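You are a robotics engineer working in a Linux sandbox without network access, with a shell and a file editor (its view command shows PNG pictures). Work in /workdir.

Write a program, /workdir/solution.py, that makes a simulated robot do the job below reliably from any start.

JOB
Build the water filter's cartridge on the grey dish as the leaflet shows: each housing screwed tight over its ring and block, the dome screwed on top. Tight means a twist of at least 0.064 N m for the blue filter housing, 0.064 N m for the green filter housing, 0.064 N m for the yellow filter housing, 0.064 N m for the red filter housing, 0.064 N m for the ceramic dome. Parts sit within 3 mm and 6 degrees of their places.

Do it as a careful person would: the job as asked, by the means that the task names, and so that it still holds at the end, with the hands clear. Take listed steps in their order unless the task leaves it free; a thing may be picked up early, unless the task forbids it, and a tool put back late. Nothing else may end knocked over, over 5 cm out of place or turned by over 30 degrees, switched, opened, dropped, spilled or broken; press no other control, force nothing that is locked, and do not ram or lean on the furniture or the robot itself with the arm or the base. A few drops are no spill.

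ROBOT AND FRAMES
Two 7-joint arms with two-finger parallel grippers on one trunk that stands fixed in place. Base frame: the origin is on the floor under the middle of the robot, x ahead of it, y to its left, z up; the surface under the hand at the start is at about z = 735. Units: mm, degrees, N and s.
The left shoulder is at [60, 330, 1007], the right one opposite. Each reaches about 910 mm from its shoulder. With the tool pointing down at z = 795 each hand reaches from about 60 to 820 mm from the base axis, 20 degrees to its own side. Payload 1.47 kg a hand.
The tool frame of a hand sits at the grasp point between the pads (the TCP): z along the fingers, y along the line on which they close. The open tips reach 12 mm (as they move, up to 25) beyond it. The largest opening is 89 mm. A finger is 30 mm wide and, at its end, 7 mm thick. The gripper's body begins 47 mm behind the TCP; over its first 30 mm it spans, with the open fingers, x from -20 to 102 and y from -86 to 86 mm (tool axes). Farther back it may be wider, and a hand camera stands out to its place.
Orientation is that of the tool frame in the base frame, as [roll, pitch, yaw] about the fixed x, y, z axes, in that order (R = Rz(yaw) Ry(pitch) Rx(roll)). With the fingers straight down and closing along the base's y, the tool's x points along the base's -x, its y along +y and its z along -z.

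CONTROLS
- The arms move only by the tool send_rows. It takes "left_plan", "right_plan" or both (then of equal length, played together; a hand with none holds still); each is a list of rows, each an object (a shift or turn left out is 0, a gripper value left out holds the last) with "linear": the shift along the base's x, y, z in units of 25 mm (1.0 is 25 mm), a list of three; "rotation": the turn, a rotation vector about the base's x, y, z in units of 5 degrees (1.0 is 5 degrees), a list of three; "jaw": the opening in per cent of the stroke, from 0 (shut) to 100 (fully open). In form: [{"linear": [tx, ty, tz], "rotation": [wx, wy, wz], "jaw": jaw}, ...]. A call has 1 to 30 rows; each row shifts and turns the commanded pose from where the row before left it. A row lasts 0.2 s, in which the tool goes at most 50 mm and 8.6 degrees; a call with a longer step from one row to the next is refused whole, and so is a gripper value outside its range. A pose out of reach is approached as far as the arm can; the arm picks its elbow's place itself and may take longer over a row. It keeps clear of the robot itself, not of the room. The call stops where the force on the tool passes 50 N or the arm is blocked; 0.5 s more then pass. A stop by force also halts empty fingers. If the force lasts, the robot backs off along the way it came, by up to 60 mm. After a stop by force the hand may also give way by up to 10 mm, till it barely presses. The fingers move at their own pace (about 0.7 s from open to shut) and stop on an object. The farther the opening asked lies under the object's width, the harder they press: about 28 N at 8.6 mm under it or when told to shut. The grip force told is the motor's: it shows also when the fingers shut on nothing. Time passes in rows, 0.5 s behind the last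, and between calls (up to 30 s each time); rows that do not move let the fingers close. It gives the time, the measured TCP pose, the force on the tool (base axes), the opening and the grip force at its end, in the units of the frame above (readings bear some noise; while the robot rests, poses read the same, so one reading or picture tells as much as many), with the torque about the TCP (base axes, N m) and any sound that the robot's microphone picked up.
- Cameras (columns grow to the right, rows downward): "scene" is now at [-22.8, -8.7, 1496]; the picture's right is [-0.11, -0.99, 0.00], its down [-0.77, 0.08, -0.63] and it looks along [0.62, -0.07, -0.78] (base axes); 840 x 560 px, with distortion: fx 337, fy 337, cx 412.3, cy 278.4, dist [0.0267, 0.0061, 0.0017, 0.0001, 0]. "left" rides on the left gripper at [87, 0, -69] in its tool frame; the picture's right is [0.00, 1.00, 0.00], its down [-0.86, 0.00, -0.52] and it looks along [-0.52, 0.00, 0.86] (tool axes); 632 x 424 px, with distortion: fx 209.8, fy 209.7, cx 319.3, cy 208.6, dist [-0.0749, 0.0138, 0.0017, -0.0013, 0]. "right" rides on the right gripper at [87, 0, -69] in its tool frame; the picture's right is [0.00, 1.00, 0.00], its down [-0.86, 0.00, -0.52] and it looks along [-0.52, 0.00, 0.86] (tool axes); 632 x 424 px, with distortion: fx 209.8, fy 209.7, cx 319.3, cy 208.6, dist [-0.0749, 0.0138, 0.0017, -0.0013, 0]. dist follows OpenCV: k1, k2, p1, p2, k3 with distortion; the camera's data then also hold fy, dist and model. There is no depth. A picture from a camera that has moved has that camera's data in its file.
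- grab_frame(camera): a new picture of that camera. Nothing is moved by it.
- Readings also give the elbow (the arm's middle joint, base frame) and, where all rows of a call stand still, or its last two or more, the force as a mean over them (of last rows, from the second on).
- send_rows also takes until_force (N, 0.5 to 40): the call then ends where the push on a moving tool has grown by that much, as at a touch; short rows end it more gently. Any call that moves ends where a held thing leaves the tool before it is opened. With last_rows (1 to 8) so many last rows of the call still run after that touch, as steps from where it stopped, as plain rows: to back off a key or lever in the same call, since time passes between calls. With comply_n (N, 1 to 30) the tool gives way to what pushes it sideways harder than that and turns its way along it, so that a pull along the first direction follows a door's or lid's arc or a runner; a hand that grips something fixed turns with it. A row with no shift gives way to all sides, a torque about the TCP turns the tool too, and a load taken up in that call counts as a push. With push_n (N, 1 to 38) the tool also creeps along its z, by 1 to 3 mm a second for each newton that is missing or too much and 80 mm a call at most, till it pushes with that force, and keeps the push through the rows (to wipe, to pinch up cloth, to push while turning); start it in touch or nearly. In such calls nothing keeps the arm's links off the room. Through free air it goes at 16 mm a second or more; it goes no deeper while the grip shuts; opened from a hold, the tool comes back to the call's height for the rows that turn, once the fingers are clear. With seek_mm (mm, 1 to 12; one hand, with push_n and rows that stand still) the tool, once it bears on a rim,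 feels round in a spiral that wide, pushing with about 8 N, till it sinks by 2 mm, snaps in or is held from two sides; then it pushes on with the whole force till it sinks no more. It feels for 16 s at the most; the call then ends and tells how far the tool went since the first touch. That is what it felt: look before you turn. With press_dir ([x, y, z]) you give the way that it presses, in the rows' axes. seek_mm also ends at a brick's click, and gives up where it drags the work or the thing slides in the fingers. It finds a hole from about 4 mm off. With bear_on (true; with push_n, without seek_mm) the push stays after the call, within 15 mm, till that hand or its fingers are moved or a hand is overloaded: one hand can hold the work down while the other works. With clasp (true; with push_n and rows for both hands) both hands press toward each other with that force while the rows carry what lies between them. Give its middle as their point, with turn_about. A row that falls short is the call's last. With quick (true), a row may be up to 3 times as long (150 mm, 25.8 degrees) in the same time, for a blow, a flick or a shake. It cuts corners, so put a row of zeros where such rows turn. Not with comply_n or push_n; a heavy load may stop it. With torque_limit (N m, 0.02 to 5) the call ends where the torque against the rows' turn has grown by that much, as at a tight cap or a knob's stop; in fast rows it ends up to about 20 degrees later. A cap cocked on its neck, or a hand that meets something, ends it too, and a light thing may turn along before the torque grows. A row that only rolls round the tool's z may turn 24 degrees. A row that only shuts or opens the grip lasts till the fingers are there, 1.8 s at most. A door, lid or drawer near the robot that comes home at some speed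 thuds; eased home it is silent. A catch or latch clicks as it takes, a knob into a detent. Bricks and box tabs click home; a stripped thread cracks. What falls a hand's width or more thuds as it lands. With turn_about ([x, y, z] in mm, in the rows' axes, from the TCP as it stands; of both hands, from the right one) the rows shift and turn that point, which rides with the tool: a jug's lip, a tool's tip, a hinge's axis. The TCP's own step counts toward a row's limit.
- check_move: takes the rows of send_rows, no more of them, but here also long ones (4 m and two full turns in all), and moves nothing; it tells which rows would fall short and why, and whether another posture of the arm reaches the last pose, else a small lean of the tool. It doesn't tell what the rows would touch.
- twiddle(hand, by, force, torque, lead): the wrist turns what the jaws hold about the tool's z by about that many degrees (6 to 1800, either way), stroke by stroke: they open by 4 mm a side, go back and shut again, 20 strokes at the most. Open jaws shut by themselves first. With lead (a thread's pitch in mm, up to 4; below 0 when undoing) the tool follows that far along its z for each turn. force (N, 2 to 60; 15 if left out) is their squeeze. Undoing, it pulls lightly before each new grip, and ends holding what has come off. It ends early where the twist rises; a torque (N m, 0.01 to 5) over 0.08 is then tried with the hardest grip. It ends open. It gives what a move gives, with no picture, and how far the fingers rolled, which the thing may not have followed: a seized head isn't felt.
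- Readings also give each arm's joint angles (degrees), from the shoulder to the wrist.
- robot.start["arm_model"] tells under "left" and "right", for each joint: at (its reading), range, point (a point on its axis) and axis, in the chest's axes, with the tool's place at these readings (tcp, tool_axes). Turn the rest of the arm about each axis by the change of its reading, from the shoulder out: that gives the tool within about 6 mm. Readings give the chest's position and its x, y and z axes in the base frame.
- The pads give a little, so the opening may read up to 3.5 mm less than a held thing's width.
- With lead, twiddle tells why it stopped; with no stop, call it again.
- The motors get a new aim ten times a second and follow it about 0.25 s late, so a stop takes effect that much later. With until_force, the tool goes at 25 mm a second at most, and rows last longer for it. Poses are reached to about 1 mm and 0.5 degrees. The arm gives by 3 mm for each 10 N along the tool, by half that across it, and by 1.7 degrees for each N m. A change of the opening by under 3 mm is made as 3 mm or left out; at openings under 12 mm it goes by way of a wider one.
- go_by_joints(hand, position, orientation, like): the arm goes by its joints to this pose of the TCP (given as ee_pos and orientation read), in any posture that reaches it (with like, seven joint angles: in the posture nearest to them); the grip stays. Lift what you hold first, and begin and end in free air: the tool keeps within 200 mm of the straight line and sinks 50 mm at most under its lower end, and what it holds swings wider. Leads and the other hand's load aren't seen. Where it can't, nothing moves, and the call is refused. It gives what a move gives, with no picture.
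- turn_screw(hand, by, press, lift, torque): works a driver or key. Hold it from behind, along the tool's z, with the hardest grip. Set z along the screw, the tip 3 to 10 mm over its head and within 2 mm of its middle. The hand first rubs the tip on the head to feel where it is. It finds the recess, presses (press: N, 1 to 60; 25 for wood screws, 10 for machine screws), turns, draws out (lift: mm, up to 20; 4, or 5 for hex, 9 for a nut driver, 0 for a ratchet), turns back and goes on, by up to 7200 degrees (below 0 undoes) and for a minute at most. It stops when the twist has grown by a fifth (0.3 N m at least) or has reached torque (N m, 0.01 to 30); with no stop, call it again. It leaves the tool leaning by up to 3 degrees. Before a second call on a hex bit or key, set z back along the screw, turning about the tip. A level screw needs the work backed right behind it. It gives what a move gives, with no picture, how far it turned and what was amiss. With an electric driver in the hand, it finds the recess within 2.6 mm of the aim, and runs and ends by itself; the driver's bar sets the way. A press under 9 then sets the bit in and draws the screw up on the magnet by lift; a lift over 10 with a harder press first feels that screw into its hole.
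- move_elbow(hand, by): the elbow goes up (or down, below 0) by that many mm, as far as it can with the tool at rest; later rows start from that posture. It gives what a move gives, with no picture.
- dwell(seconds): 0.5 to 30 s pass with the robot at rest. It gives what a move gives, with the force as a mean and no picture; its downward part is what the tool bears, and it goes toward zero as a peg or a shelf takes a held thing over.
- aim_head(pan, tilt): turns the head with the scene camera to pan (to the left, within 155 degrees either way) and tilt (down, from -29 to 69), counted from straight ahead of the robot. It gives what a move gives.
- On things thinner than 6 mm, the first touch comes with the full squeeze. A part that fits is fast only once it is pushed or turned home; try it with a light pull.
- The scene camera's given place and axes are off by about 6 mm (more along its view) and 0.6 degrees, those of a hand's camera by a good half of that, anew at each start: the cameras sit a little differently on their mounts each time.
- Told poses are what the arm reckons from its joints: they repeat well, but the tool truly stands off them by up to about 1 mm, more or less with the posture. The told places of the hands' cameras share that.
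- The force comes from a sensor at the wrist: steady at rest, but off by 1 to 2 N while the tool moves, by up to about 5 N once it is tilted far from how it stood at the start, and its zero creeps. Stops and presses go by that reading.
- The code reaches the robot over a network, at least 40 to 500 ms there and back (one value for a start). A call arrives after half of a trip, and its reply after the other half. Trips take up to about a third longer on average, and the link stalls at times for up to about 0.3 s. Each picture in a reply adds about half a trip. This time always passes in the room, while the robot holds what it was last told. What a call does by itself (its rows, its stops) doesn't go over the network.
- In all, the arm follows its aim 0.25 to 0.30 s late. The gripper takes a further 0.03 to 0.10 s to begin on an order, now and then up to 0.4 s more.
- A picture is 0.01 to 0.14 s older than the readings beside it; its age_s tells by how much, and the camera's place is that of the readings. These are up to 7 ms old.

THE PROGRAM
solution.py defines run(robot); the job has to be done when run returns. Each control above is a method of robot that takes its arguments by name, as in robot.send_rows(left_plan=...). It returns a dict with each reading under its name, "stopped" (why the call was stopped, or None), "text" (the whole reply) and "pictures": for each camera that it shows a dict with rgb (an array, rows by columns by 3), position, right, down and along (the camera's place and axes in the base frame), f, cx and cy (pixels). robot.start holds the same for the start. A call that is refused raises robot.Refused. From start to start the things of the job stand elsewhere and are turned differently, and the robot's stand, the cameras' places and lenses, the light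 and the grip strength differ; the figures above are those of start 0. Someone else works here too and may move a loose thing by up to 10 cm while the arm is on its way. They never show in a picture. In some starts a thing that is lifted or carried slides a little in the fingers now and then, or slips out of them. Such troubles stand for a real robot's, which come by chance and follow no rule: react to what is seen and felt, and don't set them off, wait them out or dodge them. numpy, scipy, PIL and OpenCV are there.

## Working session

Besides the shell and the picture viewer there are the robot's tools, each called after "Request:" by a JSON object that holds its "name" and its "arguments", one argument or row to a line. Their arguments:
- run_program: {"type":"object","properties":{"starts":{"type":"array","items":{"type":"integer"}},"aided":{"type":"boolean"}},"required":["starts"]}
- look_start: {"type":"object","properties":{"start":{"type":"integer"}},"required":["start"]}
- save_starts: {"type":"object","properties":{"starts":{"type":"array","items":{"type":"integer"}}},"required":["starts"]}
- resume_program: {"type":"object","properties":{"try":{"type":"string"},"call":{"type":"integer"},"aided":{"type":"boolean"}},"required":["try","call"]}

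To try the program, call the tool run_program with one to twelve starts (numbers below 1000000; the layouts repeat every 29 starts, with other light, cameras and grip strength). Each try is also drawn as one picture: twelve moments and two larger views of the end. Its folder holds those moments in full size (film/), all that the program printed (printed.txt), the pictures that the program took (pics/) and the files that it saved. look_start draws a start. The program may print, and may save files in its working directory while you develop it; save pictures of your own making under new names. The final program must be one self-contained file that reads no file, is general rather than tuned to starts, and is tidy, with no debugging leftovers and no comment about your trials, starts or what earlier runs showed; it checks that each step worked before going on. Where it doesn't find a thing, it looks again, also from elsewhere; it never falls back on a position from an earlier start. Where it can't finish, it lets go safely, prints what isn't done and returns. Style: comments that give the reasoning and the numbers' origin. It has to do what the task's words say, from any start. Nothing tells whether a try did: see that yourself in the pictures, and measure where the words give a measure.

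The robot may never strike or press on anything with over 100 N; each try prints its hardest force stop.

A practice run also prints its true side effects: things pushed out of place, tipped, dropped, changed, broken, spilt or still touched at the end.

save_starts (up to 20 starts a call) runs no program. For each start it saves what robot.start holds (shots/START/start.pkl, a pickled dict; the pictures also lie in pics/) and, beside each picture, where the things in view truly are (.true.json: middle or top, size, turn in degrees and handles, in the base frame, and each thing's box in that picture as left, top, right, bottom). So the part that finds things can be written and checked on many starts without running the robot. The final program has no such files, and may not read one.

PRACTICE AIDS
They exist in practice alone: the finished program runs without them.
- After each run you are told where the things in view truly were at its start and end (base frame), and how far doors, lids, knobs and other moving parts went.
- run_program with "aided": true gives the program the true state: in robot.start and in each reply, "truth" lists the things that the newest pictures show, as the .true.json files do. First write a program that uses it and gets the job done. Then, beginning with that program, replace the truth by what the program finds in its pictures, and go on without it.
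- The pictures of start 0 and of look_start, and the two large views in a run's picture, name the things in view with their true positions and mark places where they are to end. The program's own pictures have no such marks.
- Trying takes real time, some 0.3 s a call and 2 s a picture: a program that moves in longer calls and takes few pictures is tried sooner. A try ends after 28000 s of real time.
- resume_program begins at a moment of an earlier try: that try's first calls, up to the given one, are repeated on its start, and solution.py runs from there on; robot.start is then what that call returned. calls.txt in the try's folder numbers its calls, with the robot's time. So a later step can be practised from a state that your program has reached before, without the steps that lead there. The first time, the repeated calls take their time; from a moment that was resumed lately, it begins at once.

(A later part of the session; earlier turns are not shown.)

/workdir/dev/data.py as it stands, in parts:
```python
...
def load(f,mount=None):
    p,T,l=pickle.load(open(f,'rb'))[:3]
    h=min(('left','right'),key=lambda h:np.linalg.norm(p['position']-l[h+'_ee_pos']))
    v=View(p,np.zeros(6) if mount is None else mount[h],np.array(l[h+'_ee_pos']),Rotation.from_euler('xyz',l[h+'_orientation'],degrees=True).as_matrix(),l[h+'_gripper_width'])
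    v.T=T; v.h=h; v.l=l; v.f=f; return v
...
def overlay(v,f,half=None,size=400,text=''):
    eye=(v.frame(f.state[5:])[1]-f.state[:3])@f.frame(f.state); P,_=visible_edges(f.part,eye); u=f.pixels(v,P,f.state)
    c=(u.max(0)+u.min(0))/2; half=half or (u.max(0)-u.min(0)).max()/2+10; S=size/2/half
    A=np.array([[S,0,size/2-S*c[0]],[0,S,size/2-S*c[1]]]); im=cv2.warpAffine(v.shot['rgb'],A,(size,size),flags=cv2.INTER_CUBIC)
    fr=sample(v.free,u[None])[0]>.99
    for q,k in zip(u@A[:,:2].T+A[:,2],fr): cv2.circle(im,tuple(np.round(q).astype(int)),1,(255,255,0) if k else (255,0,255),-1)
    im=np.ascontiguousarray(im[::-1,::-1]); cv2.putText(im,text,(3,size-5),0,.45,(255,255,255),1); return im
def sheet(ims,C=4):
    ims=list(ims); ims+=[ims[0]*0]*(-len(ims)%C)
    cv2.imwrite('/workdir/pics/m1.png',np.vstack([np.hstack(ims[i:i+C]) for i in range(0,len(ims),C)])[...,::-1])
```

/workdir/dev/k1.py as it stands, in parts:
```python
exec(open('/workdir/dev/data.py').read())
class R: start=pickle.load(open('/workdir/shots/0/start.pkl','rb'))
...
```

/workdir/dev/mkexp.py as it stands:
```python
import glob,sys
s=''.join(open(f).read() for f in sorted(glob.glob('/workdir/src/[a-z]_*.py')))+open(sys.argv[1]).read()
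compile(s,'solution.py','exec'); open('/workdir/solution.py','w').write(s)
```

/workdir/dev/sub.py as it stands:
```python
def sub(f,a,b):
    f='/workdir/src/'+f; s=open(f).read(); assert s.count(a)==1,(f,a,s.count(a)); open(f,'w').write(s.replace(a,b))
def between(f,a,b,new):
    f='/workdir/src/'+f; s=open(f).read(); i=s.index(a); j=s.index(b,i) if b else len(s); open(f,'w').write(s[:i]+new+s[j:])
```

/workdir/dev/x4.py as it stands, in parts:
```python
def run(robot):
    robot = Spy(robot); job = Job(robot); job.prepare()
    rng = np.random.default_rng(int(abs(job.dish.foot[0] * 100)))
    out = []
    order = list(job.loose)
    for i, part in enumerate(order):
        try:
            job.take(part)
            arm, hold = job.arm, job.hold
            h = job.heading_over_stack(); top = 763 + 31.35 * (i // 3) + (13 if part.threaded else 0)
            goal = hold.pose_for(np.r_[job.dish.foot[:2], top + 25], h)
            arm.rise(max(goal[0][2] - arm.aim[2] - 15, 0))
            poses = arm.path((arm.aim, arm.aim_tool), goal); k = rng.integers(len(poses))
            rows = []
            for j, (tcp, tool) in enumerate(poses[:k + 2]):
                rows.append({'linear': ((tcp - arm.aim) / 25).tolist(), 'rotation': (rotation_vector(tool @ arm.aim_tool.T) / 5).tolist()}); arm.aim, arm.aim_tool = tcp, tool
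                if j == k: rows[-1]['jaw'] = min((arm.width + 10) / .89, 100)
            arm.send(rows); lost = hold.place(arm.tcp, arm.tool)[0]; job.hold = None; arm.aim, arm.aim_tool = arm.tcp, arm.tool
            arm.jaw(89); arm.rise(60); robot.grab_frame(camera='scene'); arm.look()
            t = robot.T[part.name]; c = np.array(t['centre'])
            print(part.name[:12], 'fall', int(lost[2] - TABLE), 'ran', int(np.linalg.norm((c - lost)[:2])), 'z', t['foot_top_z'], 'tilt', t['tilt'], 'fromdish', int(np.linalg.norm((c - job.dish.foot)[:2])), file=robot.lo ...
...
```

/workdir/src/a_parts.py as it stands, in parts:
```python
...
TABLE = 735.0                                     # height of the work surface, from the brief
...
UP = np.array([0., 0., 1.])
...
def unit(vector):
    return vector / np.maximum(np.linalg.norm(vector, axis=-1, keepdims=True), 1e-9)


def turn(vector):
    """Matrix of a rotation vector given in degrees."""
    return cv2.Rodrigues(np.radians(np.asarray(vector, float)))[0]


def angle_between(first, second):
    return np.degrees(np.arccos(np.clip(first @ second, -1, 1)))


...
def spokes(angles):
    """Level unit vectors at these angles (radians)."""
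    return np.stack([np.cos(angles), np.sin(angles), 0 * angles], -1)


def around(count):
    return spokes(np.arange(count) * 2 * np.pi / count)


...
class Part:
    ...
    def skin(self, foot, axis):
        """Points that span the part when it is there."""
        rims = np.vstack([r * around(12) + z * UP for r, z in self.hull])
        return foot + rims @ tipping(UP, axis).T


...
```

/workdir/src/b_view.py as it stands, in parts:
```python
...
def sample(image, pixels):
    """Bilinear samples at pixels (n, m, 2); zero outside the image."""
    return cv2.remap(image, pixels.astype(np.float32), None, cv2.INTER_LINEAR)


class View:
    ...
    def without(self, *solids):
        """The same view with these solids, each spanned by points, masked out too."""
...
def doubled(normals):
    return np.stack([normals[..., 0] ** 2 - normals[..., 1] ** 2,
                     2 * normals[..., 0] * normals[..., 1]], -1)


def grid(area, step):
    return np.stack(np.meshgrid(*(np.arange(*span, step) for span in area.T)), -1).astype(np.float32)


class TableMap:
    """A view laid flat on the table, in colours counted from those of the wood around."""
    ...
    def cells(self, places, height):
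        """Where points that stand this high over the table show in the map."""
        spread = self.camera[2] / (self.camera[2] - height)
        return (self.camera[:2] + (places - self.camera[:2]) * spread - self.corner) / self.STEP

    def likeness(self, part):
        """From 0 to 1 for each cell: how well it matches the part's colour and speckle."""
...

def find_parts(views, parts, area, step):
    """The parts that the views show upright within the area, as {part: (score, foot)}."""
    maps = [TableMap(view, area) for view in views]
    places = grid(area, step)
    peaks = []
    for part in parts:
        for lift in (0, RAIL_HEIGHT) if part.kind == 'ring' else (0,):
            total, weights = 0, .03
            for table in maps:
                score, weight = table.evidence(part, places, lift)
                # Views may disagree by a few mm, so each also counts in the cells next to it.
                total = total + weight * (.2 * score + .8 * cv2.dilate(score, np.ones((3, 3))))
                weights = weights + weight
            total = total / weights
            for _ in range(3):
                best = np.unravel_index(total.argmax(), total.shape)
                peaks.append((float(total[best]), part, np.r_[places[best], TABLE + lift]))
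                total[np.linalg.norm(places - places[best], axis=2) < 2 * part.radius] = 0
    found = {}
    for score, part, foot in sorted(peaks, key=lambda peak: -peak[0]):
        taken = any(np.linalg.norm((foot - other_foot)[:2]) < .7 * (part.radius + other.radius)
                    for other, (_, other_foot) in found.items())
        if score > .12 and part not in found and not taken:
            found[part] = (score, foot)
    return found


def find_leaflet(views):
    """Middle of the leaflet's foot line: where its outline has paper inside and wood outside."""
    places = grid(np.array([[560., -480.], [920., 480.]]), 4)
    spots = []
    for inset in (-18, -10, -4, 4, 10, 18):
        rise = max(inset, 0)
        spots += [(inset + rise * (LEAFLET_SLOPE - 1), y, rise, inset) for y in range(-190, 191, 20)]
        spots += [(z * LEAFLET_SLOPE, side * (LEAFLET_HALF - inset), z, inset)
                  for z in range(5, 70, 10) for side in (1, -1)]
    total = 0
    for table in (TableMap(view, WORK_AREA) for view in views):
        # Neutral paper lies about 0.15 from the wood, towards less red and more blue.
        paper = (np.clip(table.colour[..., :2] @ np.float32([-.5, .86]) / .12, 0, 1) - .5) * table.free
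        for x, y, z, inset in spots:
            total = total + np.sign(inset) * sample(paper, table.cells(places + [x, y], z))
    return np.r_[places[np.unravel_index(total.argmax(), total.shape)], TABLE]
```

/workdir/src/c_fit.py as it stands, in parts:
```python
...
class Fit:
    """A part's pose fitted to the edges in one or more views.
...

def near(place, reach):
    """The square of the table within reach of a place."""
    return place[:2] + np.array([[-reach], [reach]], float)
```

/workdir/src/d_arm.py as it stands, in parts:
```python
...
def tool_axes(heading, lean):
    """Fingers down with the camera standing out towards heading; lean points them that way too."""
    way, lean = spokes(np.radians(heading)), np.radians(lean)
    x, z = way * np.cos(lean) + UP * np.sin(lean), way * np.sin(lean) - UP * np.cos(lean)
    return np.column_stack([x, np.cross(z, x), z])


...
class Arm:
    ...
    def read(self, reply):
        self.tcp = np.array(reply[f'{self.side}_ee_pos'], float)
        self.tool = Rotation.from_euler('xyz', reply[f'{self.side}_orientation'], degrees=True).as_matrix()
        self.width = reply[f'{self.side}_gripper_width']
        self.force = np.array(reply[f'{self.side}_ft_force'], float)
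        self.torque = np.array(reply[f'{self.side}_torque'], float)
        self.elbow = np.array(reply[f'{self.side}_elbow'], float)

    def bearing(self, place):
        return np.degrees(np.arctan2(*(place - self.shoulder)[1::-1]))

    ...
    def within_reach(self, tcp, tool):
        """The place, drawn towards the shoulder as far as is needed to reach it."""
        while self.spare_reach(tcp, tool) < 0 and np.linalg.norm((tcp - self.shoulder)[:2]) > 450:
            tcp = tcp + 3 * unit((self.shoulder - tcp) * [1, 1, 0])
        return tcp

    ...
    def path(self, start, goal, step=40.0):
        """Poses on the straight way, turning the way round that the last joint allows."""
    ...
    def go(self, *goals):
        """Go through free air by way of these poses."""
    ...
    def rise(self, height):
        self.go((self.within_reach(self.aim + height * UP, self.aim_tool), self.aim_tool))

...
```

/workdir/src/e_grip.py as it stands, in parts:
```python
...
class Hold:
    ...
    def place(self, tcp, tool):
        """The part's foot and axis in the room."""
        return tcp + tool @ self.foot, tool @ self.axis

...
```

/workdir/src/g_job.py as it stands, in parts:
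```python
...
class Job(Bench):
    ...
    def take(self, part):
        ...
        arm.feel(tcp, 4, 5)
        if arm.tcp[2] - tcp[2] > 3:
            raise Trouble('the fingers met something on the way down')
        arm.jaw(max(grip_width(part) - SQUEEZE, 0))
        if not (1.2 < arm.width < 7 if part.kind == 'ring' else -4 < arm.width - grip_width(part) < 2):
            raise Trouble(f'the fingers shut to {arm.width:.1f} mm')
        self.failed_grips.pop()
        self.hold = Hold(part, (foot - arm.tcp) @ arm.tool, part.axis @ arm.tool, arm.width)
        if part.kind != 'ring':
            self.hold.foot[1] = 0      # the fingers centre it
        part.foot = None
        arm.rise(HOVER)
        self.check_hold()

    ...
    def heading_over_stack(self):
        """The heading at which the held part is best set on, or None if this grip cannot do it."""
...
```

```bash
cd /workdir; cat runs/030_*/log.txt | grep -vE "^[0-9]+ [0-9]+s" | sort
```

```text
blue filter  fall 62 ran 69 z [735.0, 773.0] tilt 0 fromdish 226
blue filter  fall 63 ran 68 z [735.0, 773.0] tilt 0 fromdish 99
blue filter  fall 65 ran 23 z [748.0, 807.0] tilt 16 fromdish 23
blue filter  fall 67 ran 84 z [729.0, 803.0] tilt 29 fromdish 85
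blue sealing fall 54 ran 63 z [735.0, 740.0] tilt 0 fromdish 101
blue sealing fall 61 ran 60 z [731.0, 764.0] tilt 20 fromdish 201
blue sealing fall 62 ran 61 z [735.0, 761.0] tilt 20 fromdish 201
blue sealing fall 64 ran 66 z [734.0, 749.0] tilt 8 fromdish 401
carbon block fall 104 ran 78 z [735.0, 763.0] tilt 5 fromdish 271
coral sand b fall 80 ran 79 z [735.0, 760.0] tilt 180 fromdish 171
coral sand b fall 82 ran 67 z [735.0, 760.0] tilt 0 fromdish 103
green filter fall 96 ran 31 z [750.0, 804.0] tilt 17 fromdish 30
green filter fall 97 ran 95 z [726.0, 796.0] tilt 152 fromdish 96
green sealin fall 78 ran 71 z [733.0, 760.0] tilt 20 fromdish 137
green sealin fall 79 ran 48 z [735.0, 740.0] tilt 0 fromdish 155
green sealin fall 84 ran 22 z [747.0, 776.0] tilt 18 fromdish 22
mineral ston fall 52 ran 72 z [735.0, 760.0] tilt 0 fromdish 110
mineral ston fall 53 ran 68 z [735.0, 760.0] tilt 0 fromdish 185
mineral ston fall 53 ran 69 z [735.0, 760.0] tilt 0 fromdish 103
mineral ston fall 54 ran 85 z [735.0, 760.0] tilt 0 fromdish 395
red sealing  fall 144 ran 56 z [734.0, 746.0] tilt 6 fromdish 129
resin block fall 146 ran 5 z [751.0, 776.0] tilt 0 fromdish 5
yellow filte fall 128 ran 59 z [749.0, 800.0] tilt 12 fromdish 58
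yellow seali fall 109 ran 70 z [735.0, 740.0] tilt 0 fromdish 268
```

```bash
cd /workdir; python3 - <<'EOF'
s=open('dev/x4.py').read()
s=s.replace("h = job.heading_over_stack();","h = arm.bearing(job.dish.foot) + 45;")
s=s.replace("            arm.rise(max(goal","""            if part.kind != 'ring':
                arm.rise(30); arm.go((arm.within_reach(arm.aim, tool_axes(h, 62)), tool_axes(h, 62))); goal = (goal[0] + 30 * UP, arm.aim_tool)
            arm.rise(max(goal""")
s=s.replace("goal); k =","goal, 20); k =").replace("rng.integers(len(poses))","rng.integers(min(len(poses), 28))")
open('dev/x4.py','w').write(s)
EOF
python3 dev/mkexp.py dev/x4.py
```

```text
(no output)
```

Request:
{"name": "run_program", "arguments": {
  "starts": [6,10,20],
  "aided": true
}}

```text
start 6: the program ran to its end; ended at 818 s after 532 calls; force stops 0; side effects: fc block1 on the floor; picture: runs/031_start6/film.png
truly, at the start (base frame, mm): filter dish middle [634.0, 80.0, 749.0], turned -90.0 degrees; blue sealing ring middle [768.0, -218.0, 751.0], turned -88.0 degrees; mineral stone block middle [455.0, -27.0, 747.0], turned 27.0 degrees; green sealing ring middle [761.0, -43.0, 751.0], turned -88.0 degrees; coral sand block middle [521.0, -200.0, 747.0], turned -28.0 degrees; yellow sealing ring middle [771.0, -303.0, 751.0], turned -88.0 degrees; carbon block middle [611.0, -269.0, 747.0], turned 28.0 degrees; red sealing ring middle [765.0, -128.0, 751.0], turned -88.0 degrees; resin block middle [556.0, -64.0, 747.0], turned -87.0 degrees; blue filter housing middle [459.0, 74.0, 754.0], turned 109.0 degrees; green filter housing middle [777.0, 86.0, 754.0], turned -107.0 degrees; yellow filter housing middle [499.0, 443.0, 754.0], turned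 154.0 degrees; red filter housing middle [610.0, 310.0, 754.0], turned 173.0 degrees; ceramic dome middle [645.0, -97.0, 756.0], turned 41.0 degrees; jug collar middle [464.0, -945.0, 744.0], turned -98.0 degrees
truly, at the end (base frame, mm): filter dish middle [634.0, 80.0, 749.0], turned -90.0 degrees; blue sealing ring middle [736.0, -143.0, 772.0], turned -68.0 degrees; mineral stone block middle [634.0, 80.0, 763.0], turned 105.0 degrees; green sealing ring middle [749.0, -35.0, 751.0], turned -78.0 degrees; yellow sealing ring middle [697.0, -86.0, 737.0], turned -42.0 degrees; carbon block middle [627.0, 33.0, 763.0], turned 122.0 degrees; red sealing ring middle [711.0, 94.0, 751.0], turned -156.0 degrees; resin block middle [674.0, 58.0, 763.0], turned -143.0 degrees; blue filter housing middle [462.0, 52.0, 754.0], turned 63.0 degrees; green filter housing middle [839.0, 137.0, 762.0], turned -97.0 degrees; yellow filter housing middle [589.0, 67.0, 770.0], turned -55.0 degrees; red filter housing middle [536.0, 111.0, 754.0], turned -96.0 degrees; ceramic dome middle [751.0, 202.0, 754.0], turned -64.0 degrees

start 10: the program ran to its end; ended at 811 s after 505 calls; force stops 0; side effects: none; picture: runs/031_start10/film.png
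truly, at the start (base frame, mm): filter dish middle [590.0, -47.0, 749.0], turned -90.0 degrees; blue sealing ring middle [729.0, -255.0, 751.0], turned -90.0 degrees; mineral stone block middle [574.0, -321.0, 747.0], turned -120.0 degrees; green sealing ring middle [729.0, -80.0, 751.0], turned -90.0 degrees; coral sand block middle [431.0, -102.0, 747.0], turned 91.0 degrees; yellow sealing ring middle [729.0, -340.0, 751.0], turned -90.0 degrees; carbon block middle [809.0, -425.0, 747.0], turned -168.0 degrees; red sealing ring middle [729.0, -165.0, 751.0], turned -90.0 degrees; resin block middle [611.0, -216.0, 747.0], turned 81.0 degrees; blue filter housing middle [703.0, 171.0, 754.0], turned 170.0 degrees; green filter housing middle [457.0, 20.0, 754.0], turned 173.0 degrees; yellow filter housing middle [587.0, 261.0, 754.0], turned 122.0 degrees; red filter housing middle [548.0, 107.0, 754.0], turned 38.0 degrees; ceramic dome middle [710.0, 34.0, 756.0], turned 155.0 degrees
truly, at the end (base frame, mm): filter dish middle [590.0, -47.0, 749.0], turned -90.0 degrees; blue sealing ring middle [704.0, -236.0, 748.0], turned -80.0 degrees; mineral stone block middle [494.0, -155.0, 758.0], turned 139.0 degrees; green sealing ring middle [723.0, -74.0, 751.0], turned -91.0 degrees; coral sand block middle [659.0, -190.0, 747.0], turned 168.0 degrees; yellow sealing ring middle [620.0, -229.0, 737.0], turned -5.0 degrees; carbon block middle [368.0, -235.0, 753.0], turned -34.0 degrees; red sealing ring middle [762.0, -186.0, 745.0], turned -63.0 degrees; resin block middle [619.0, -77.0, 768.0], turned 119.0 degrees; blue filter housing middle [573.0, 58.0, 764.0], turned 21.0 degrees; green filter housing middle [378.0, -92.0, 754.0], turned -48.0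 degrees; yellow filter housing middle [566.0, 77.0, 762.0], turned -159.0 degrees; red filter housing middle [419.0, 108.0, 754.0], turned -117.0 degrees; ceramic dome middle [710.0, 34.0, 756.0], turned 155.0 degrees

start 20: the program ran to its end; ended at 1084 s after 557 calls; force stops 0; side effects: none; picture: runs/031_start20/film.png
truly, at the start (base frame, mm): filter dish middle [584.0, 80.0, 749.0], turned -90.0 degrees; blue sealing ring middle [732.0, -167.0, 751.0], turned -92.0 degrees; mineral stone block middle [446.0, 95.0, 747.0], turned -90.0 degrees; green sealing ring middle [737.0, 8.0, 751.0], turned -92.0 degrees; coral sand block middle [643.0, -162.0, 747.0], turned 6.0 degrees; yellow sealing ring middle [730.0, -252.0, 751.0], turned -92.0 degrees; carbon block middle [453.0, -64.0, 747.0], turned 99.0 degrees; red sealing ring middle [735.0, -77.0, 751.0], turned -92.0 degrees; resin block middle [552.0, -108.0, 747.0], turned -126.0 degrees; blue filter housing middle [728.0, 135.0, 754.0], turned -61.0 degrees; green filter housing middle [425.0, 177.0, 754.0], turned 32.0 degrees; yellow filter housing middle [523.0, 265.0, 754.0], turned 29.0 degrees; red filter housing middle [632.0, 226.0, 754.0], turned -170.0 degrees; ceramic dome middle [697.0, 273.0, 756.0], turned -84.0 degrees; wooden drainer middle [733.0, -122.0, 742.0], turned -92.0 degrees
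truly, at the end (base frame, mm): filter dish middle [584.0, 80.0, 749.0], turned -90.0 degrees; blue sealing ring middle [704.0, -111.0, 747.0], turned -77.0 degrees; mineral stone block middle [546.0, 101.0, 770.0], turned -47.0 degrees; green sealing ring middle [594.0, 82.0, 768.0], turned -92.0 degrees; coral sand block middle [590.0, 84.0, 773.0], turned 51.0 degrees; yellow sealing ring middle [649.0, -62.0, 737.0], turned -40.0 degrees; carbon block middle [495.0, 4.0, 747.0], turned 76.0 degrees; red sealing ring middle [623.0, 36.0, 758.0], turned -29.0 degrees; resin block middle [551.0, 40.0, 766.0], turned -25.0 degrees; blue filter housing middle [723.0, 131.0, 754.0], turned 18.0 degrees; green filter housing middle [484.0, 93.0, 754.0], turned -124.0 degrees; yellow filter housing middle [570.0, 276.0, 754.0], turned -24.0 degrees; red filter housing middle [586.0, 131.0, 770.0], turned 22.0 degrees; ceramic dome middle [655.0, 240.0, 754.0], turned -178.0 degrees
```

```bash
cd /workdir; cat runs/031_*/log.txt | grep -vE "^[0-9]+ [0-9]+s" | sort | sed -E 's/\.0//g; s/fromdish/d/' | cut -c1-100 | paste - -
```

```text
blue filter  fall 102 ran 89 z [735, 773] tilt 0 d 147	blue filter  fall 104 ran 119 z [735, 773] tilt 180 d 174
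blue filter  fall 108 ran 53 z [749, 797] tilt 173 d 49	blue sealing fall 63 ran 28 z [735, 766] tilt 25 d 227
blue sealing fall 63 ran 33 z [738, 767] tilt 23 d 264	blue sealing fall 64 ran 31 z [734, 763] tilt 20 d 209
carbon block fall 149 ran 305 z [728, 777] tilt 90 d 289	carbon block fall 158 ran 46 z [735, 760] tilt 0 d 117
carbon block fall 162 ran 23 z [751, 776] tilt 0 d 47	ceramic dome fall 222 ran 45 z [724, 785] tilt 98 d 174
ceramic dome fall 235 ran 151 z [725, 784] tilt 98 d 169	ceramic dome it is not where it was seen
coral sand b fall 130 ran 521 z [0, 25] tilt 0 d 513	coral sand b fall 134 ran 152 z [735, 760] tilt 180 d 158
coral sand b fall 135 ran 30 z [746, 800] tilt 49 d 6	green filter fall 122 ran 92 z [728, 796] tilt 118 d 212
green filter fall 136 ran 78 z [735, 773] tilt 180 d 100	green filter fall 137 ran 207 z [735, 773] tilt 0 d 215
green sealin fall 72 ran 28 z [749, 754] tilt 0 d 135	green sealin fall 72 ran 38 z [749, 754] tilt 0 d 162
green sealin fall 83 ran 17 z [751, 774] tilt 18 d 18	mineral ston fall 102 ran 42 z [748, 796] tilt 29 d 35
mineral ston fall 102 ran 7 z [748, 797] tilt 32 d 3	mineral ston fall 103 ran 146 z [729, 786] tilt 90 d 153
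red filter h fall 189 ran 143 z [735, 773] tilt 180 d 230	red filter h fall 198 ran 123 z [735, 773] tilt 180 d 102
red filter h fall 201 ran 32 z [751, 790] tilt 179 d 50	red sealing  fall 146 ran 37 z [750, 766] tilt 11 d 59
red sealing  fall 146 ran 66 z [731, 775] tilt 45 d 72	red sealing ring the fingers met something on the way down
resin block fall 193 ran 48 z [745, 787] tilt 90 d 52	resin block fall 194 ran 47 z [749, 788] tilt 29 d 41
resin block fall 195 ran 55 z [751, 776] tilt 180 d 45	yellow filte fall 170 ran 107 z [737, 788] tilt 90 d 124
yellow filte fall 172 ran 191 z [735, 773] tilt 180 d 195	yellow filte fall 173 ran 71 z [747, 801] tilt 162 d 47
yellow seali fall 107 ran 59 z [735, 740] tilt 180 d 183	yellow seali fall 110 ran 46 z [735, 740] tilt 0 d 156
yellow seali fall 110 ran 46 z [735, 740] tilt 0 d 177	
```

```bash
cd /workdir; python3 - <<'EOF'
exec(open('dev/sub.py').read())
sub('b_view.py','''        spread = self.camera[2] / (self.camera[2] - height)
''','''        spread = self.camera[2] / np.maximum(self.camera[2] - height, 1)
''')
sub('b_view.py','''

def find_parts(views''','''
    def evidence_tipped(self, part, likeness, middles, axes):
        """The same for poses of any tilt, given by middles (over the table) and axes (n, 1, 3)."""
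        ways = around(28)[:, :2]
        rays = middles - self.camera
        outward = np.dstack([ways + 0 * rays[..., :1], (rays[..., :2] * ways).sum(2) / -rays[..., 2]])
        along = (outward * axes).sum(2, keepdims=True)
        radial = unit(outward - along * axes)
        hull = np.array(part.hull) - (0, part.height / 2)
        r, z = np.split(hull[(np.dstack([(outward * radial).sum(2), along]) @ hull.T).argmax(2)], 2, 2)

        def cells(share):
            points = middles + share * (r * radial + z * axes)
            return self.cells(points[..., :2], points[..., 2:])

        rim = cells(1)
        inside = cells(1 - 2.3 / part.radius) if part.kind == 'ring' else np.hstack([cells(.3), cells(.7)])
        seen = sample(self.free, rim).sum(1)
        outline = (sample(self.edges, rim) * doubled(ways)).sum((1, 2)) / (seen + 1)
        paint, spill = (sample(likeness, spots).sum(1) / (sample(self.free, spots).sum(1) + 1)
                        for spots in (inside, cells(1.2)))
        return np.maximum(outline, 0) * np.sqrt(paint) * (1 - spill), np.clip(2 * seen / len(ways) - .7, 0, 1)


def find_parts(views''')
sub('b_view.py','''def find_leaflet(''','''def find_fallen(views, part, area):
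    """Score, middle and axis of the part however it lies: poses are drawn where its colour shows,
    and the best of them are varied less and less."""
    maps = [TableMap(view, area) for view in views]
    likes = [table.likeness(part) for table in maps]
    places, heights = grid(area, 4), part.height / 2 + np.arange(0, 33, 8)
    blobs = [cv2.GaussianBlur(like, (0, 0), part.radius / TableMap.STEP / 2) for like in likes]
    shown = np.array([sum(sample(blob, table.cells(places, z)) for table, blob in zip(maps, blobs))
                      for z in heights], float) ** 3 + 1e-12
    chance = np.random.default_rng(0)
    level, *cell = np.unravel_index(chance.choice(shown.size, 12000, p=shown.ravel() / shown.sum()), shown.shape)
    middles = np.column_stack([places[tuple(cell)], heights[level]])
    axes = unit(chance.normal(size=middles.shape) + chance.choice([-4, 0, 4], (len(middles), 1)) * UP)
    for keep, copies, spread in ((600, 8, 3), (600, 8, 2.5), (400, 8, 2), (200, 10, 1.5), (100, 15, 1), (30, 30, .6), (1, 1, 0)):
        scores, weights = np.transpose([table.evidence_tipped(part, like, middles[:, None], axes[:, None])
                                        for table, like in zip(maps, likes)], (1, 0, 2))
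        scores = (scores * weights).sum(0) / (weights.sum(0) + .3)
        best = np.argsort(-scores)[:keep].repeat(copies)
        noise = spread * chance.normal(size=(2, len(best), 3)) * (np.arange(len(best)) % copies > 0)[:, None]
        middles, axes = middles[best] + noise[0], unit(axes[best] + noise[1] / 20)
    return scores.max(), middles[0] + TABLE * UP, axes[0]


def find_leaflet(''')
EOF
cat > dev/drops.py <<'EOF'
exec(open('/workdir/dev/data.py').read())
import re,os
def samples():
    if os.path.exists('/workdir/dev/drops_idx.pkl'): return pickle.load(open('/workdir/dev/drops_idx.pkl','rb'))
    out=[]
    for d in sorted(glob.glob('/workdir/runs/03[01]_*')):
        L=open(d+'/log.txt').read().splitlines(); M={}
        for l in L:
            if ' cal ' in l: M[load(f'{d}/p{int(l.split()[0]):04d}.pkl').h]=np.array(l[l.rindex('[')+1:-1].split(),float)
        names=[[n for n in BY if n.startswith(l[:11])][0] for l in L if ' fall ' in l]
        fs=sorted(glob.glob(d+'/p0*.pkl')); sc=[i for i,f in enumerate(fs) if pickle.load(open(f,'rb'))[0]['rgb'].shape[1]==840]
        for n,i in zip(names,sc):
            t=load(fs[i+1]).T[n]
            if t['centre'][2]>730: out.append((d,n,fs[i+2:i+6],M))
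    pickle.dump(out,open('/workdir/dev/drops_idx.pkl','wb')); return out
def views_of(s):
    d,n,fs,M=s; V=[load(f,M) for f in fs]; T=V[-1].T
    known=[BY[k].skin(np.r_[t['centre'][:2],t['centre'][2]-BY[k].height/2],UP) for k,t in T.items() if k in BY and k not in (n,'filter dish') and 'ring' not in k]
    return V,[v.without(*known) for v in V],T[n]
EOF
cat > dev/d1.py <<'EOF'
exec(open('/workdir/dev/drops.py').read())
S=samples(); sel=[int(a) for a in sys.argv[1:]] or range(len(S)); ims=[]; np.set_printoptions(precision=0)
for i in sel:
    s=S[i]; V,W,t=views_of(s); part=BY[s[1]]; t0=time.time()
    sc,m,a=find_fallen(W,part,near(np.array(t['centre'])+[20,-30,0],130))
    fits=[Fit(V,part,m-k*a*(part.height/2)+(k<0)*(part.kind=='housing')*-12*a,[2,2,2,6,6],k*a,0) for k in ((1,-1) if part.kind=='housing' else (1,))]
    f=max(fits,key=lambda f:f.support)
    e=f.foot+f.axis*part.height/2-t['centre']; tilt=angle_between(f.axis,UP); dt=tilt-t['tilt'] if part.threaded else min(tilt,180-tilt)-min(t['tilt'],180-t['tilt'])
    bad=np.linalg.norm(e)>3.5 or abs(dt)>7
    print(i,s[1][:5],part.kind[:2],t['tilt'],'%.2f'%sc,*['%.2f'%f.support for f in fits],*(['BAD',e,int(dt)] if bad else []),end=' | ')
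    if bad or len(sel)<8: ims+=[overlay(V[k],f,half=70,size=250,text=str(i)) for k in (1,3)]
print('%.1fs'%(time.time()-t0))
if ims: sheet(ims[:30],6)
EOF
python3 dev/d1.py
```

```text
0 blue  ri 20 0.77 0.82 | 1 miner bl 0 0.45 0.55 BAD [-1.  0. -0.] 11 | 2 blue  ho 0 0.65 0.45 0.53 BAD [ -5.  -0. -13.] 163 | 3 green ri 18 0.65 0.77 | 4 blue  ri 8 0.81 0.83 | 5 miner bl 0 0.45 0.65 | 6 blue  ho 0 0.67 0.55 0.46 BAD [ -4.  -1. -11.] 154 | 7 green ri 0 0.77 0.79 | 8 coral bl 180 0.68 0.71 | 9 green ho 152 0.58 0.57 0.44 BAD [-3. -0. -6.] 12 | 10 yello ri 0 0.73 0.55 | 11 carbo bl 5 0.73 0.59 | 12 yello ho 12 0.50 0.75 0.69 | 13 red s ri 6 0.79 0.81 | 14 resin bl 0 0.65 0.69 | 15 blue  ri 0 0.76 0.83 | 16 miner bl 0 0.35 0.64 | 17 blue  ho 16 0.55 0.55 0.49 BAD [ -2.   1. -11.] 143 | 18 blue  ri 20 0.76 0.76 | 19 miner bl 0 0.47 0.56 BAD [ 0. -1.  3.] 12 | 20 blue  ho 29 0.60 0.52 0.43 BAD [ -3.  -2. -13.] 134 | 21 green ri 20 0.72 0.73 | 22 coral bl 0 0.67 0.76 | 23 green ho 17 0.51 0.45 0.47 BAD [ -2.  -2. -13.] 141 | 24 blue  ri 20 0.77 0.79 | 25 miner bl 90 0.34 0.68 | 26 blue  ho 173 0.60 0.76 0.48 | 27 green ri 0 0.63 0.78 | 28 coral bl 180 0.62 0.70 | 29 green ho 0 0.57 0.65 0.64 | 30 yello ri 180 0.78 0.65 | 31 carbo bl 90 0.63 0.40 BAD [-0. -2. -5.] -72 | 32 yello ho 90 0.23 0.35 0.37 BAD [-11.  23.  -5.] -10 | 33 resin bl 29 0.72 0.74 | 34 red f ho 180 0.62 0.53 0.79 | 35 blue  ri 25 0.77 0.83 | 36 miner bl 29 0.39 0.71 | 37 blue  ho 0 0.74 0.56 0.80 BAD [ -4.  -1. -14.] 161 | 38 green ri 18 0.66 0.71 | 39 coral bl 49 0.59 0.71 | 40 green ho 180 0.64 0.73 0.48 | 41 yello ri 0 0.77 0.71 | 42 carbo bl 0 0.82 0.81 | 43 yello ho 180 0.60 0.60 0.51 BAD [-0.  1. -5.] -9 | 44 red s ri 11 0.76 0.84 | 45 resin bl 90 0.49 0.50 BAD [ 0. -1. -1.] -80 | 46 red f ho 179 0.61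 0.78 0.49 | 47 ceram do 98 0.38 0.84 | 48 blue  ri 23 0.80 0.84 | 49 miner bl 32 0.49 0.69 | 50 blue  ho 180 0.72 0.73 0.44 | 51 green ri 0 0.76 0.84 | 52 green ho 118 0.45 0.70 0.50 | 53 yello ri 0 0.76 0.75 | 54 carbo bl 0 0.57 0.67 | 55 yello ho 162 0.57 0.81 0.53 | 56 red s ri 45 0.78 0.82 | 57 resin bl 180 0.67 0.62 BAD [-1.  1.  3.] 15 | 58 red f ho 180 0.63 0.80 0.50 | 59 ceram do 98 0.39 0.80 | 1.4s
```

View /workdir/pics/m1.png

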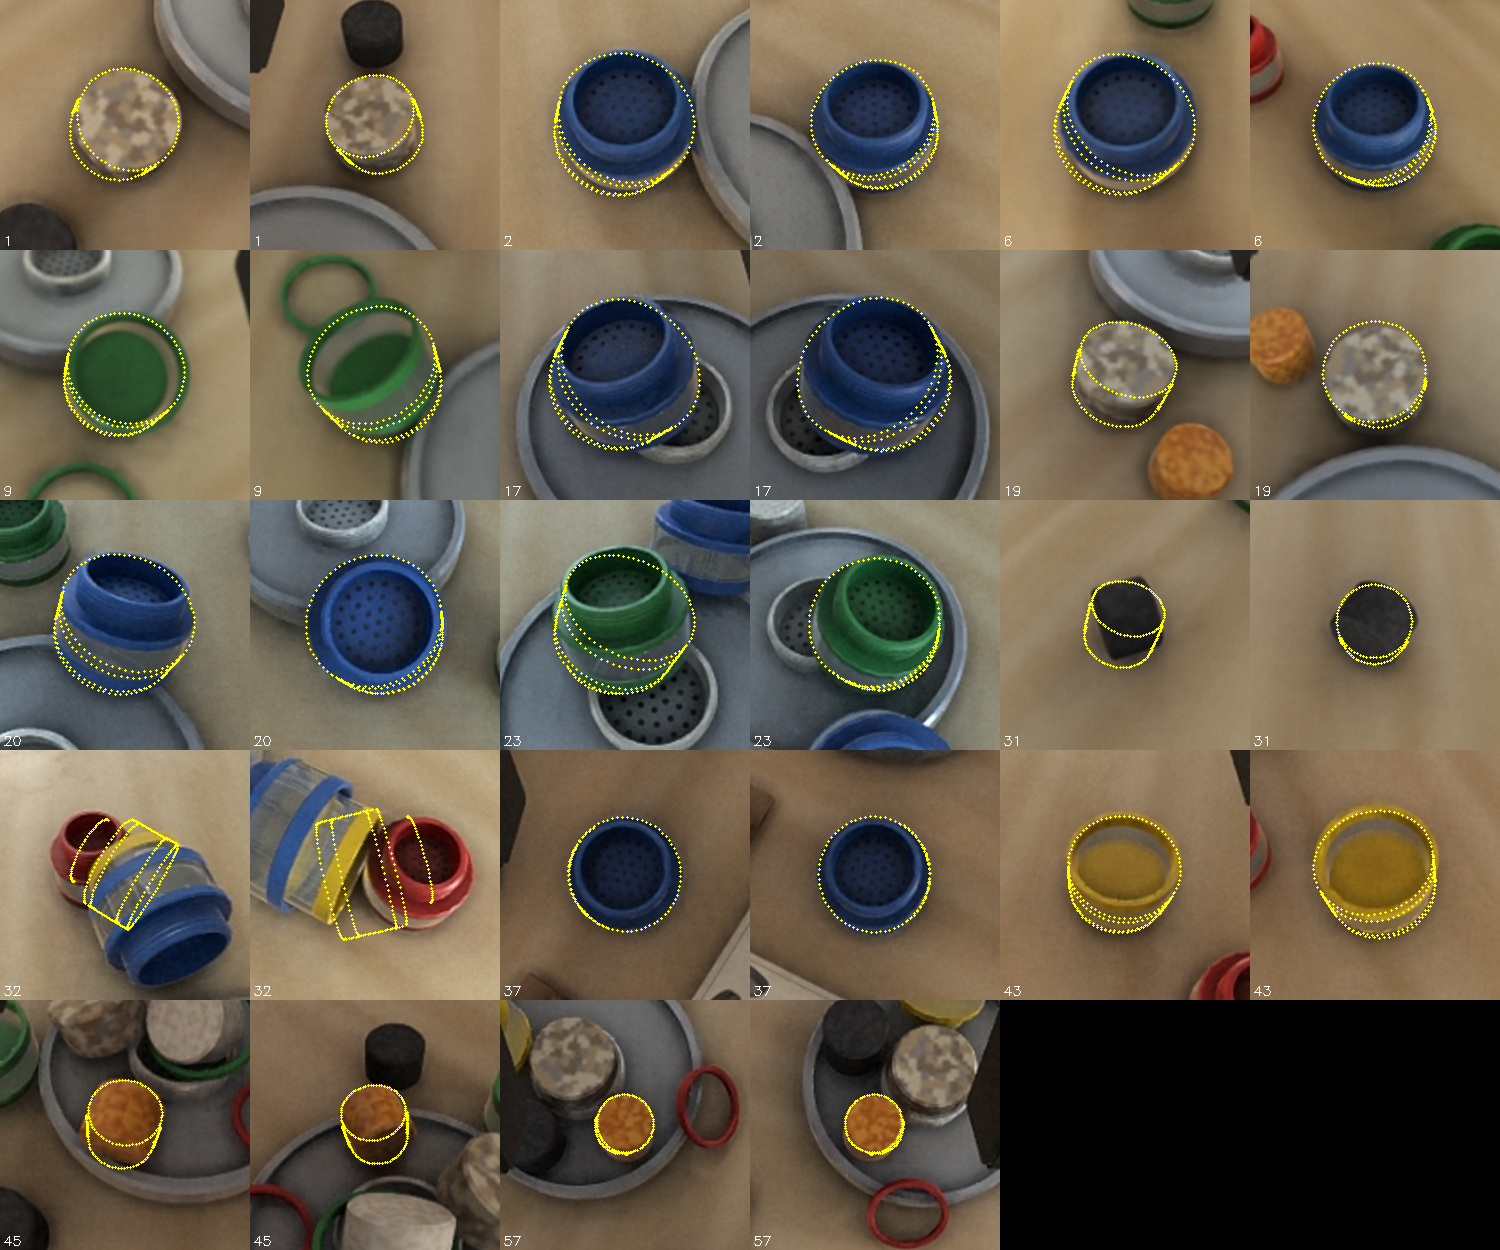

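```bash
cd /workdir; python3 - <<'EOF'
exec(open('dev/sub.py').read())
between('b_view.py','def find_fallen(','def find_leaflet(','')
between('c_fit.py','def near(',None,'''def near(place, reach):
    """The square of the table within reach of a place."""
    return place[:2] + np.array([[-reach], [reach]], float)


def colour_cloud(maps, part, area):
    """Places (with their height over the table) and how much of the part's colour shows there."""
    places, heights = grid(area, 4), part.height / 2 + np.arange(0, 33, 8)
    blobs = [cv2.GaussianBlur(table.likeness(part), (0, 0), part.radius / table.STEP / 2) for table in maps]
    shown = [sum(sample(blob, table.cells(places, z)) for table, blob in zip(maps, blobs))
             / (sum(sample(table.free, table.cells(places, z)) for table in maps) + .5) for z in heights]
    points = [np.dstack([places, np.full(places.shape[:2], z)]) for z in heights]
    return np.reshape(points, (-1, 3)), np.ravel(shown).astype(float)


def find_fallen(views, part, area):
    """Score and fit of the part however it lies. For each way of lying, poses are drawn where its
    colour shows and the best are varied less and less; the fit to its edges then decides."""
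    maps = [TableMap(view, area) for view in views]
    likes = [table.likeness(part) for table in maps]
    points, shown = colour_cloud(maps, part, area)
    odds = shown ** 3 + 1e-12
    hull = np.array(part.hull) - (0, part.height / 2)
    chance = np.random.default_rng(0)
    results = []
    for tilts in [(0, 0), (0, 30), (25, 60), (60, 120)] + [(115, 155), (150, 180)] * part.threaded:
        middles = points[chance.choice(len(points), 6000, p=odds / odds.sum())]
        axes = unit(chance.normal(size=middles.shape))
        for keep, spread in ((500, 3), (400, 2.5), (300, 2), (200, 1.5), (100, 1), (100, .6), (1, 0)):
            tilt = np.clip(np.arccos(axes[:, 2:]), *np.radians(tilts))
            axes = np.cos(tilt) * UP + np.sin(tilt) * unit(axes * [1, 1, 0])
            middles[:, 2] = np.maximum(middles[:, 2], (np.c_[np.sin(tilt), -np.cos(tilt)] @ hull.T).max(1))
            scores, weights = np.stack([table.evidence_tipped(part, like, middles[:, None], axes[:, None])
                                        for table, like in zip(maps, likes)], 1)
            scores = (scores * weights).sum(0) / (weights.sum(0) + .3)
            best = np.argsort(-scores)[:keep].repeat(10)
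            noise = spread * chance.normal(size=(2, len(best), 3))
            noise[:, ::10] = 0
            middles, axes = middles[best] + noise[0], unit(axes[best] + noise[1] / 20)
        foot, axis = middles[0] + TABLE * UP - axes[0] * part.height / 2, axes[0]
        for _ in range(2):
            fit = Fit(views, part, foot, [2, 2, 2] + [6, 6] * any(tilts), axis, search=0)
            foot, axis = fit.foot, fit.axis
        results.append((scores.max() ** .5 * fit.support, fit))
    find_fallen.all = results  #DEV
    return max(results, key=lambda result: result[0])
''')
s=open('dev/d1.py').read()
i=s.index("    sc,m,a="); j=s.index("    e=f.foot")
s=s[:i]+"    sc,f=find_fallen(W,part,near(np.array(t['centre'])+[20,-30,0],130))\n"+s[j:]
s=s.replace("*['%.2f'%f.support for f in fits],*(['BAD',e,int(dt)]","*(['BAD',e,int(dt),*['%.2f'%r[0] for r in find_fallen.all]]")
open('dev/d1.py','w').write(s)
EOF
python3 dev/d1.py
```

```text
0 blue  ri 20 0.72 | 1 miner bl 0 0.39 | 2 blue  ho 0 0.51 | 3 green ri 18 0.62 | 4 blue  ri 8 0.74 | 5 miner bl 0 0.42 | 6 blue  ho 0 0.54 | 7 green ri 0 0.69 | 8 coral bl 180 0.59 | 9 green ho 152 0.44 BAD [-1. -1. -3.] 13 0.29 0.33 0.29 0.30 0.43 0.44 | 10 yello ri 0 0.47 | 11 carbo bl 5 0.51 | 12 yello ho 12 0.54 | 13 red s ri 6 0.72 | 14 resin bl 0 0.59 | 15 blue  ri 0 0.72 | 16 miner bl 0 0.38 | 17 blue  ho 16 0.42 BAD [ -2.   1. -12.] 143 0.31 0.34 0.34 0.32 0.42 0.42 | 18 blue  ri 20 0.67 | 19 miner bl 0 0.47 | 20 blue  ho 29 0.45 BAD [ -2.  -5. -10.] 120 0.36 0.34 0.34 0.33 0.45 0.41 | 21 green ri 20 0.62 | 22 coral bl 0 0.62 | 23 green ho 17 0.38 BAD [ -3.  -3. -13.] 132 0.33 0.34 0.34 0.32 0.37 0.38 | 24 blue  ri 20 0.69 | 25 miner bl 90 0.38 | 26 blue  ho 173 0.59 | 27 green ri 0 0.62 | 28 coral bl 180 0.54 | 29 green ho 0 0.48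 | 30 yello ri 180 0.65 | 31 carbo bl 90 0.56 | 32 yello ho 90 0.20 BAD [-1.  7.  9.] 2 0.11 0.15 0.16 0.20 0.15 0.12 | 33 resin bl 29 0.62 | 34 red f ho 180 0.62 | 35 blue  ri 25 0.73 | 36 miner bl 29 0.44 | 37 blue  ho 0 0.63 | 38 green ri 18 0.59 | 39 coral bl 49 0.55 | 40 green ho 180 0.60 | 41 yello ri 0 0.61 | 42 carbo bl 0 0.71 | 43 yello ho 180 0.64 | 44 red s ri 11 0.73 | 45 resin bl 90 0.50 | 46 red f ho 179 0.63 | 47 ceram do 98 0.52 | 48 blue  ri 23 0.75 | 49 miner bl 32 0.49 | 50 blue  ho 180 0.68 | 51 green ri 0 0.73 | 52 green ho 118 0.47 | 53 yello ri 0 0.65 | 54 carbo bl 0 0.49 | 55 yello ho 162 0.61 | 56 red s ri 45 0.73 | 57 resin bl 180 0.64 | 58 red f ho 180 0.62 | 59 ceram do 98 0.52 | 6.8s
```

```bash
cd /workdir; cat > dev/d2.py <<'EOF'
exec(open('/workdir/dev/drops.py').read())
S=samples(); ims=[]
for i in (17,20,23,9):
    s=S[i]; V,W,t=views_of(s); part=BY[s[1]]; c=np.array(t['centre'])
    maps=[TableMap(v,near(c,60)) for v in W]; R=[]
    for az in range(0,360,30):
        a=turn(t['tilt']*spokes(np.radians(az)))@UP; foot=c-a*19
        for _ in range(2): f=Fit(W,part,foot,[2,2,2,6,6],a,0); foot,a=f.foot,f.axis
        R.append(f)
    f=max(R,key=lambda f:f.support); m=f.foot+19*f.axis
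    print(i,f.support,m-c,angle_between(f.axis,UP),t['tilt'],[np.round(tb.evidence_tipped(part,tb.likeness(part),(m-TABLE*UP)[None,None],f.axis[None,None])[0],2) for tb in maps])
    ims+=[overlay(V[k],f,half=60,size=300,text=str(i)) for k in (1,2)]
sheet(ims,4)
EOF
python3 dev/d2.py
```

```text
17 0.6877394533092183 [-0.14  0.18 -0.03] 16.435476668749498 16 [array([ 0.54]), array([ 0.55]), array([ 0.58]), array([ 0.51])]
20 0.7939028484496893 [ 0.83 -0.55 -0.66] 29.153276630580667 29 [array([ 0.61]), array([ 0.40]), array([ 0.67]), array([ 0.64])]
23 0.7726747875490608 [ 0.65 -0.02 -0.18] 17.642957232193094 17 [array([ 0.53]), array([ 0.38]), array([ 0.59]), array([ 0.57])]
9 0.6751001885772652 [-0.07 -0.89 -0.51] 150.81587637774123 152 [array([ 0.67]), array([ 0.75]), array([ 0.54]), array([ 0.42])]
```

View /workdir/pics/m1.png

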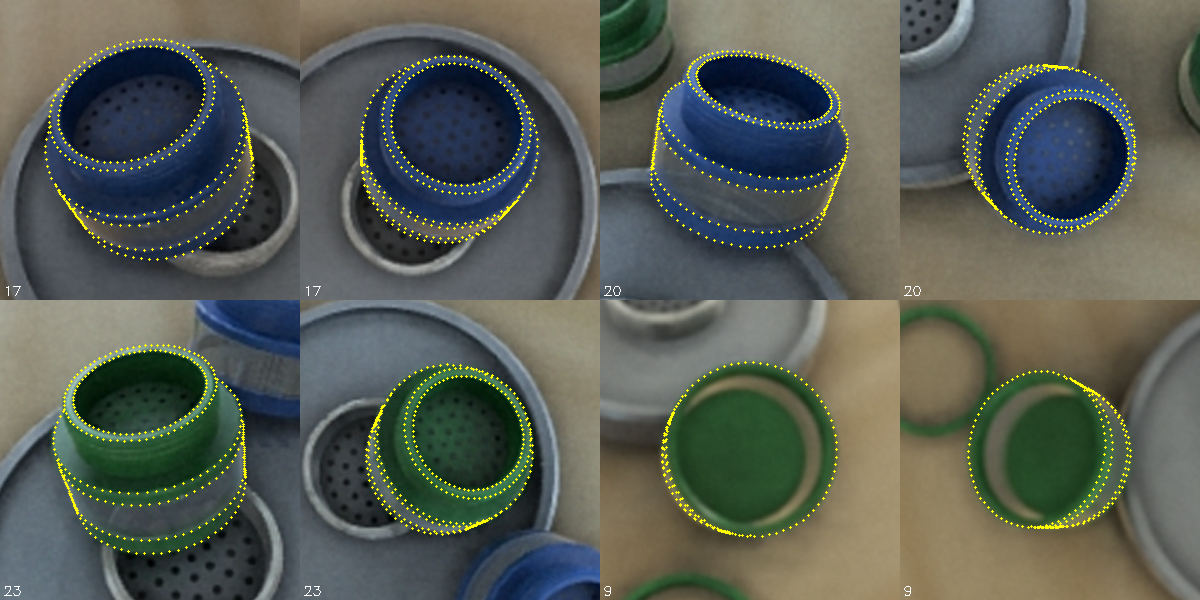

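```bash
cd /workdir; python3 - <<'EOF'
exec(open('dev/sub.py').read())
between('c_fit.py','    results = []',None,'''    tilts = [17, 40, 90] + [120, 155] * part.threaded
    seeds = [UP] + [turn(tilt * way) @ UP for tilt in tilts for way in around(7)] + [-UP] * part.threaded
    results = []
    for seed in seeds:
        tipped = abs(seed[2]) < 1
        middles, axes = points[chance.choice(len(points), 1500, p=odds / odds.sum())], np.tile(seed, (1500, 1))
        for keep, spread in ((80, 3), (50, 2), (30, 1.3), (20, .7), (1, 0)):
            depths = np.c_[np.hypot(axes[:, 0], axes[:, 1]), -axes[:, 2]] @ hull.T
            middles[:, 2] = np.maximum(middles[:, 2], depths.max(1))      # nothing is under the table
            scores, weights = np.stack([table.evidence_tipped(part, like, middles[:, None], axes[:, None])
                                        for table, like in zip(maps, likes)], 1)
            scores = (scores * weights).sum(0) / (weights.sum(0) + .3)
            best = np.argsort(-scores)[:keep].repeat(10)
            noise = spread * chance.normal(size=(2, len(best), 3))
            noise[:, ::10] = 0
            middles, axes = middles[best] + noise[0], unit(axes[best] + tipped * noise[1] / 30)
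        foot, axis = middles[0] + TABLE * UP - axes[0] * part.height / 2, axes[0]
        for _ in range(2):
            fit = Fit(views, part, foot, [2, 2, 2] + [6, 6] * int(tipped), axis, search=0)
            foot, axis = fit.foot, fit.axis
        results.append((scores.max() ** .5 * fit.support, fit))
    find_fallen.all = results  #DEV
    return max(results, key=lambda result: result[0])
''')
s=open('dev/d1.py').read()
s=s.replace(",*['%.2f'%r[0] for r in find_fallen.all]","").replace("print(i,s[1][:5],part.kind[:2],t['tilt'],'%.2f'%sc,*(['BAD',","print('%.2f'%sc,*(['BAD',i,s[1],t['tilt'],").replace("end=' | '","end=' '")
open('dev/d1.py','w').write(s)
EOF
(OMP_NUM_THREADS=1 python3 dev/d1.py $(seq 0 29) > /tmp/a.txt &  OMP_NUM_THREADS=1 python3 dev/d1.py $(seq 30 59) > /tmp/b.txt; wait); cat /tmp/a.txt /tmp/b.txt
```

```text
0.72 0.40 0.51 0.62 0.74 0.42 0.54 0.68 0.59 0.43 BAD 9 green filter housing 152 [-1. -1. -3.] 13 0.48 0.51 0.53 0.72 0.59 0.72 0.38 0.50 0.67 0.47 0.58 0.62 0.61 0.54 0.69 0.37 0.59 0.62 0.54 0.48 13.3s
0.64 0.58 0.22 BAD 32 yellow filter housing 90 [-0. 13. -5.] 7 0.62 0.62 0.73 0.44 0.63 0.59 0.55 0.60 0.61 0.71 0.64 0.72 0.50 0.63 0.52 0.75 0.49 0.68 0.74 0.47 0.64 0.49 0.60 0.72 0.67 0.62 0.52 11.0s
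```

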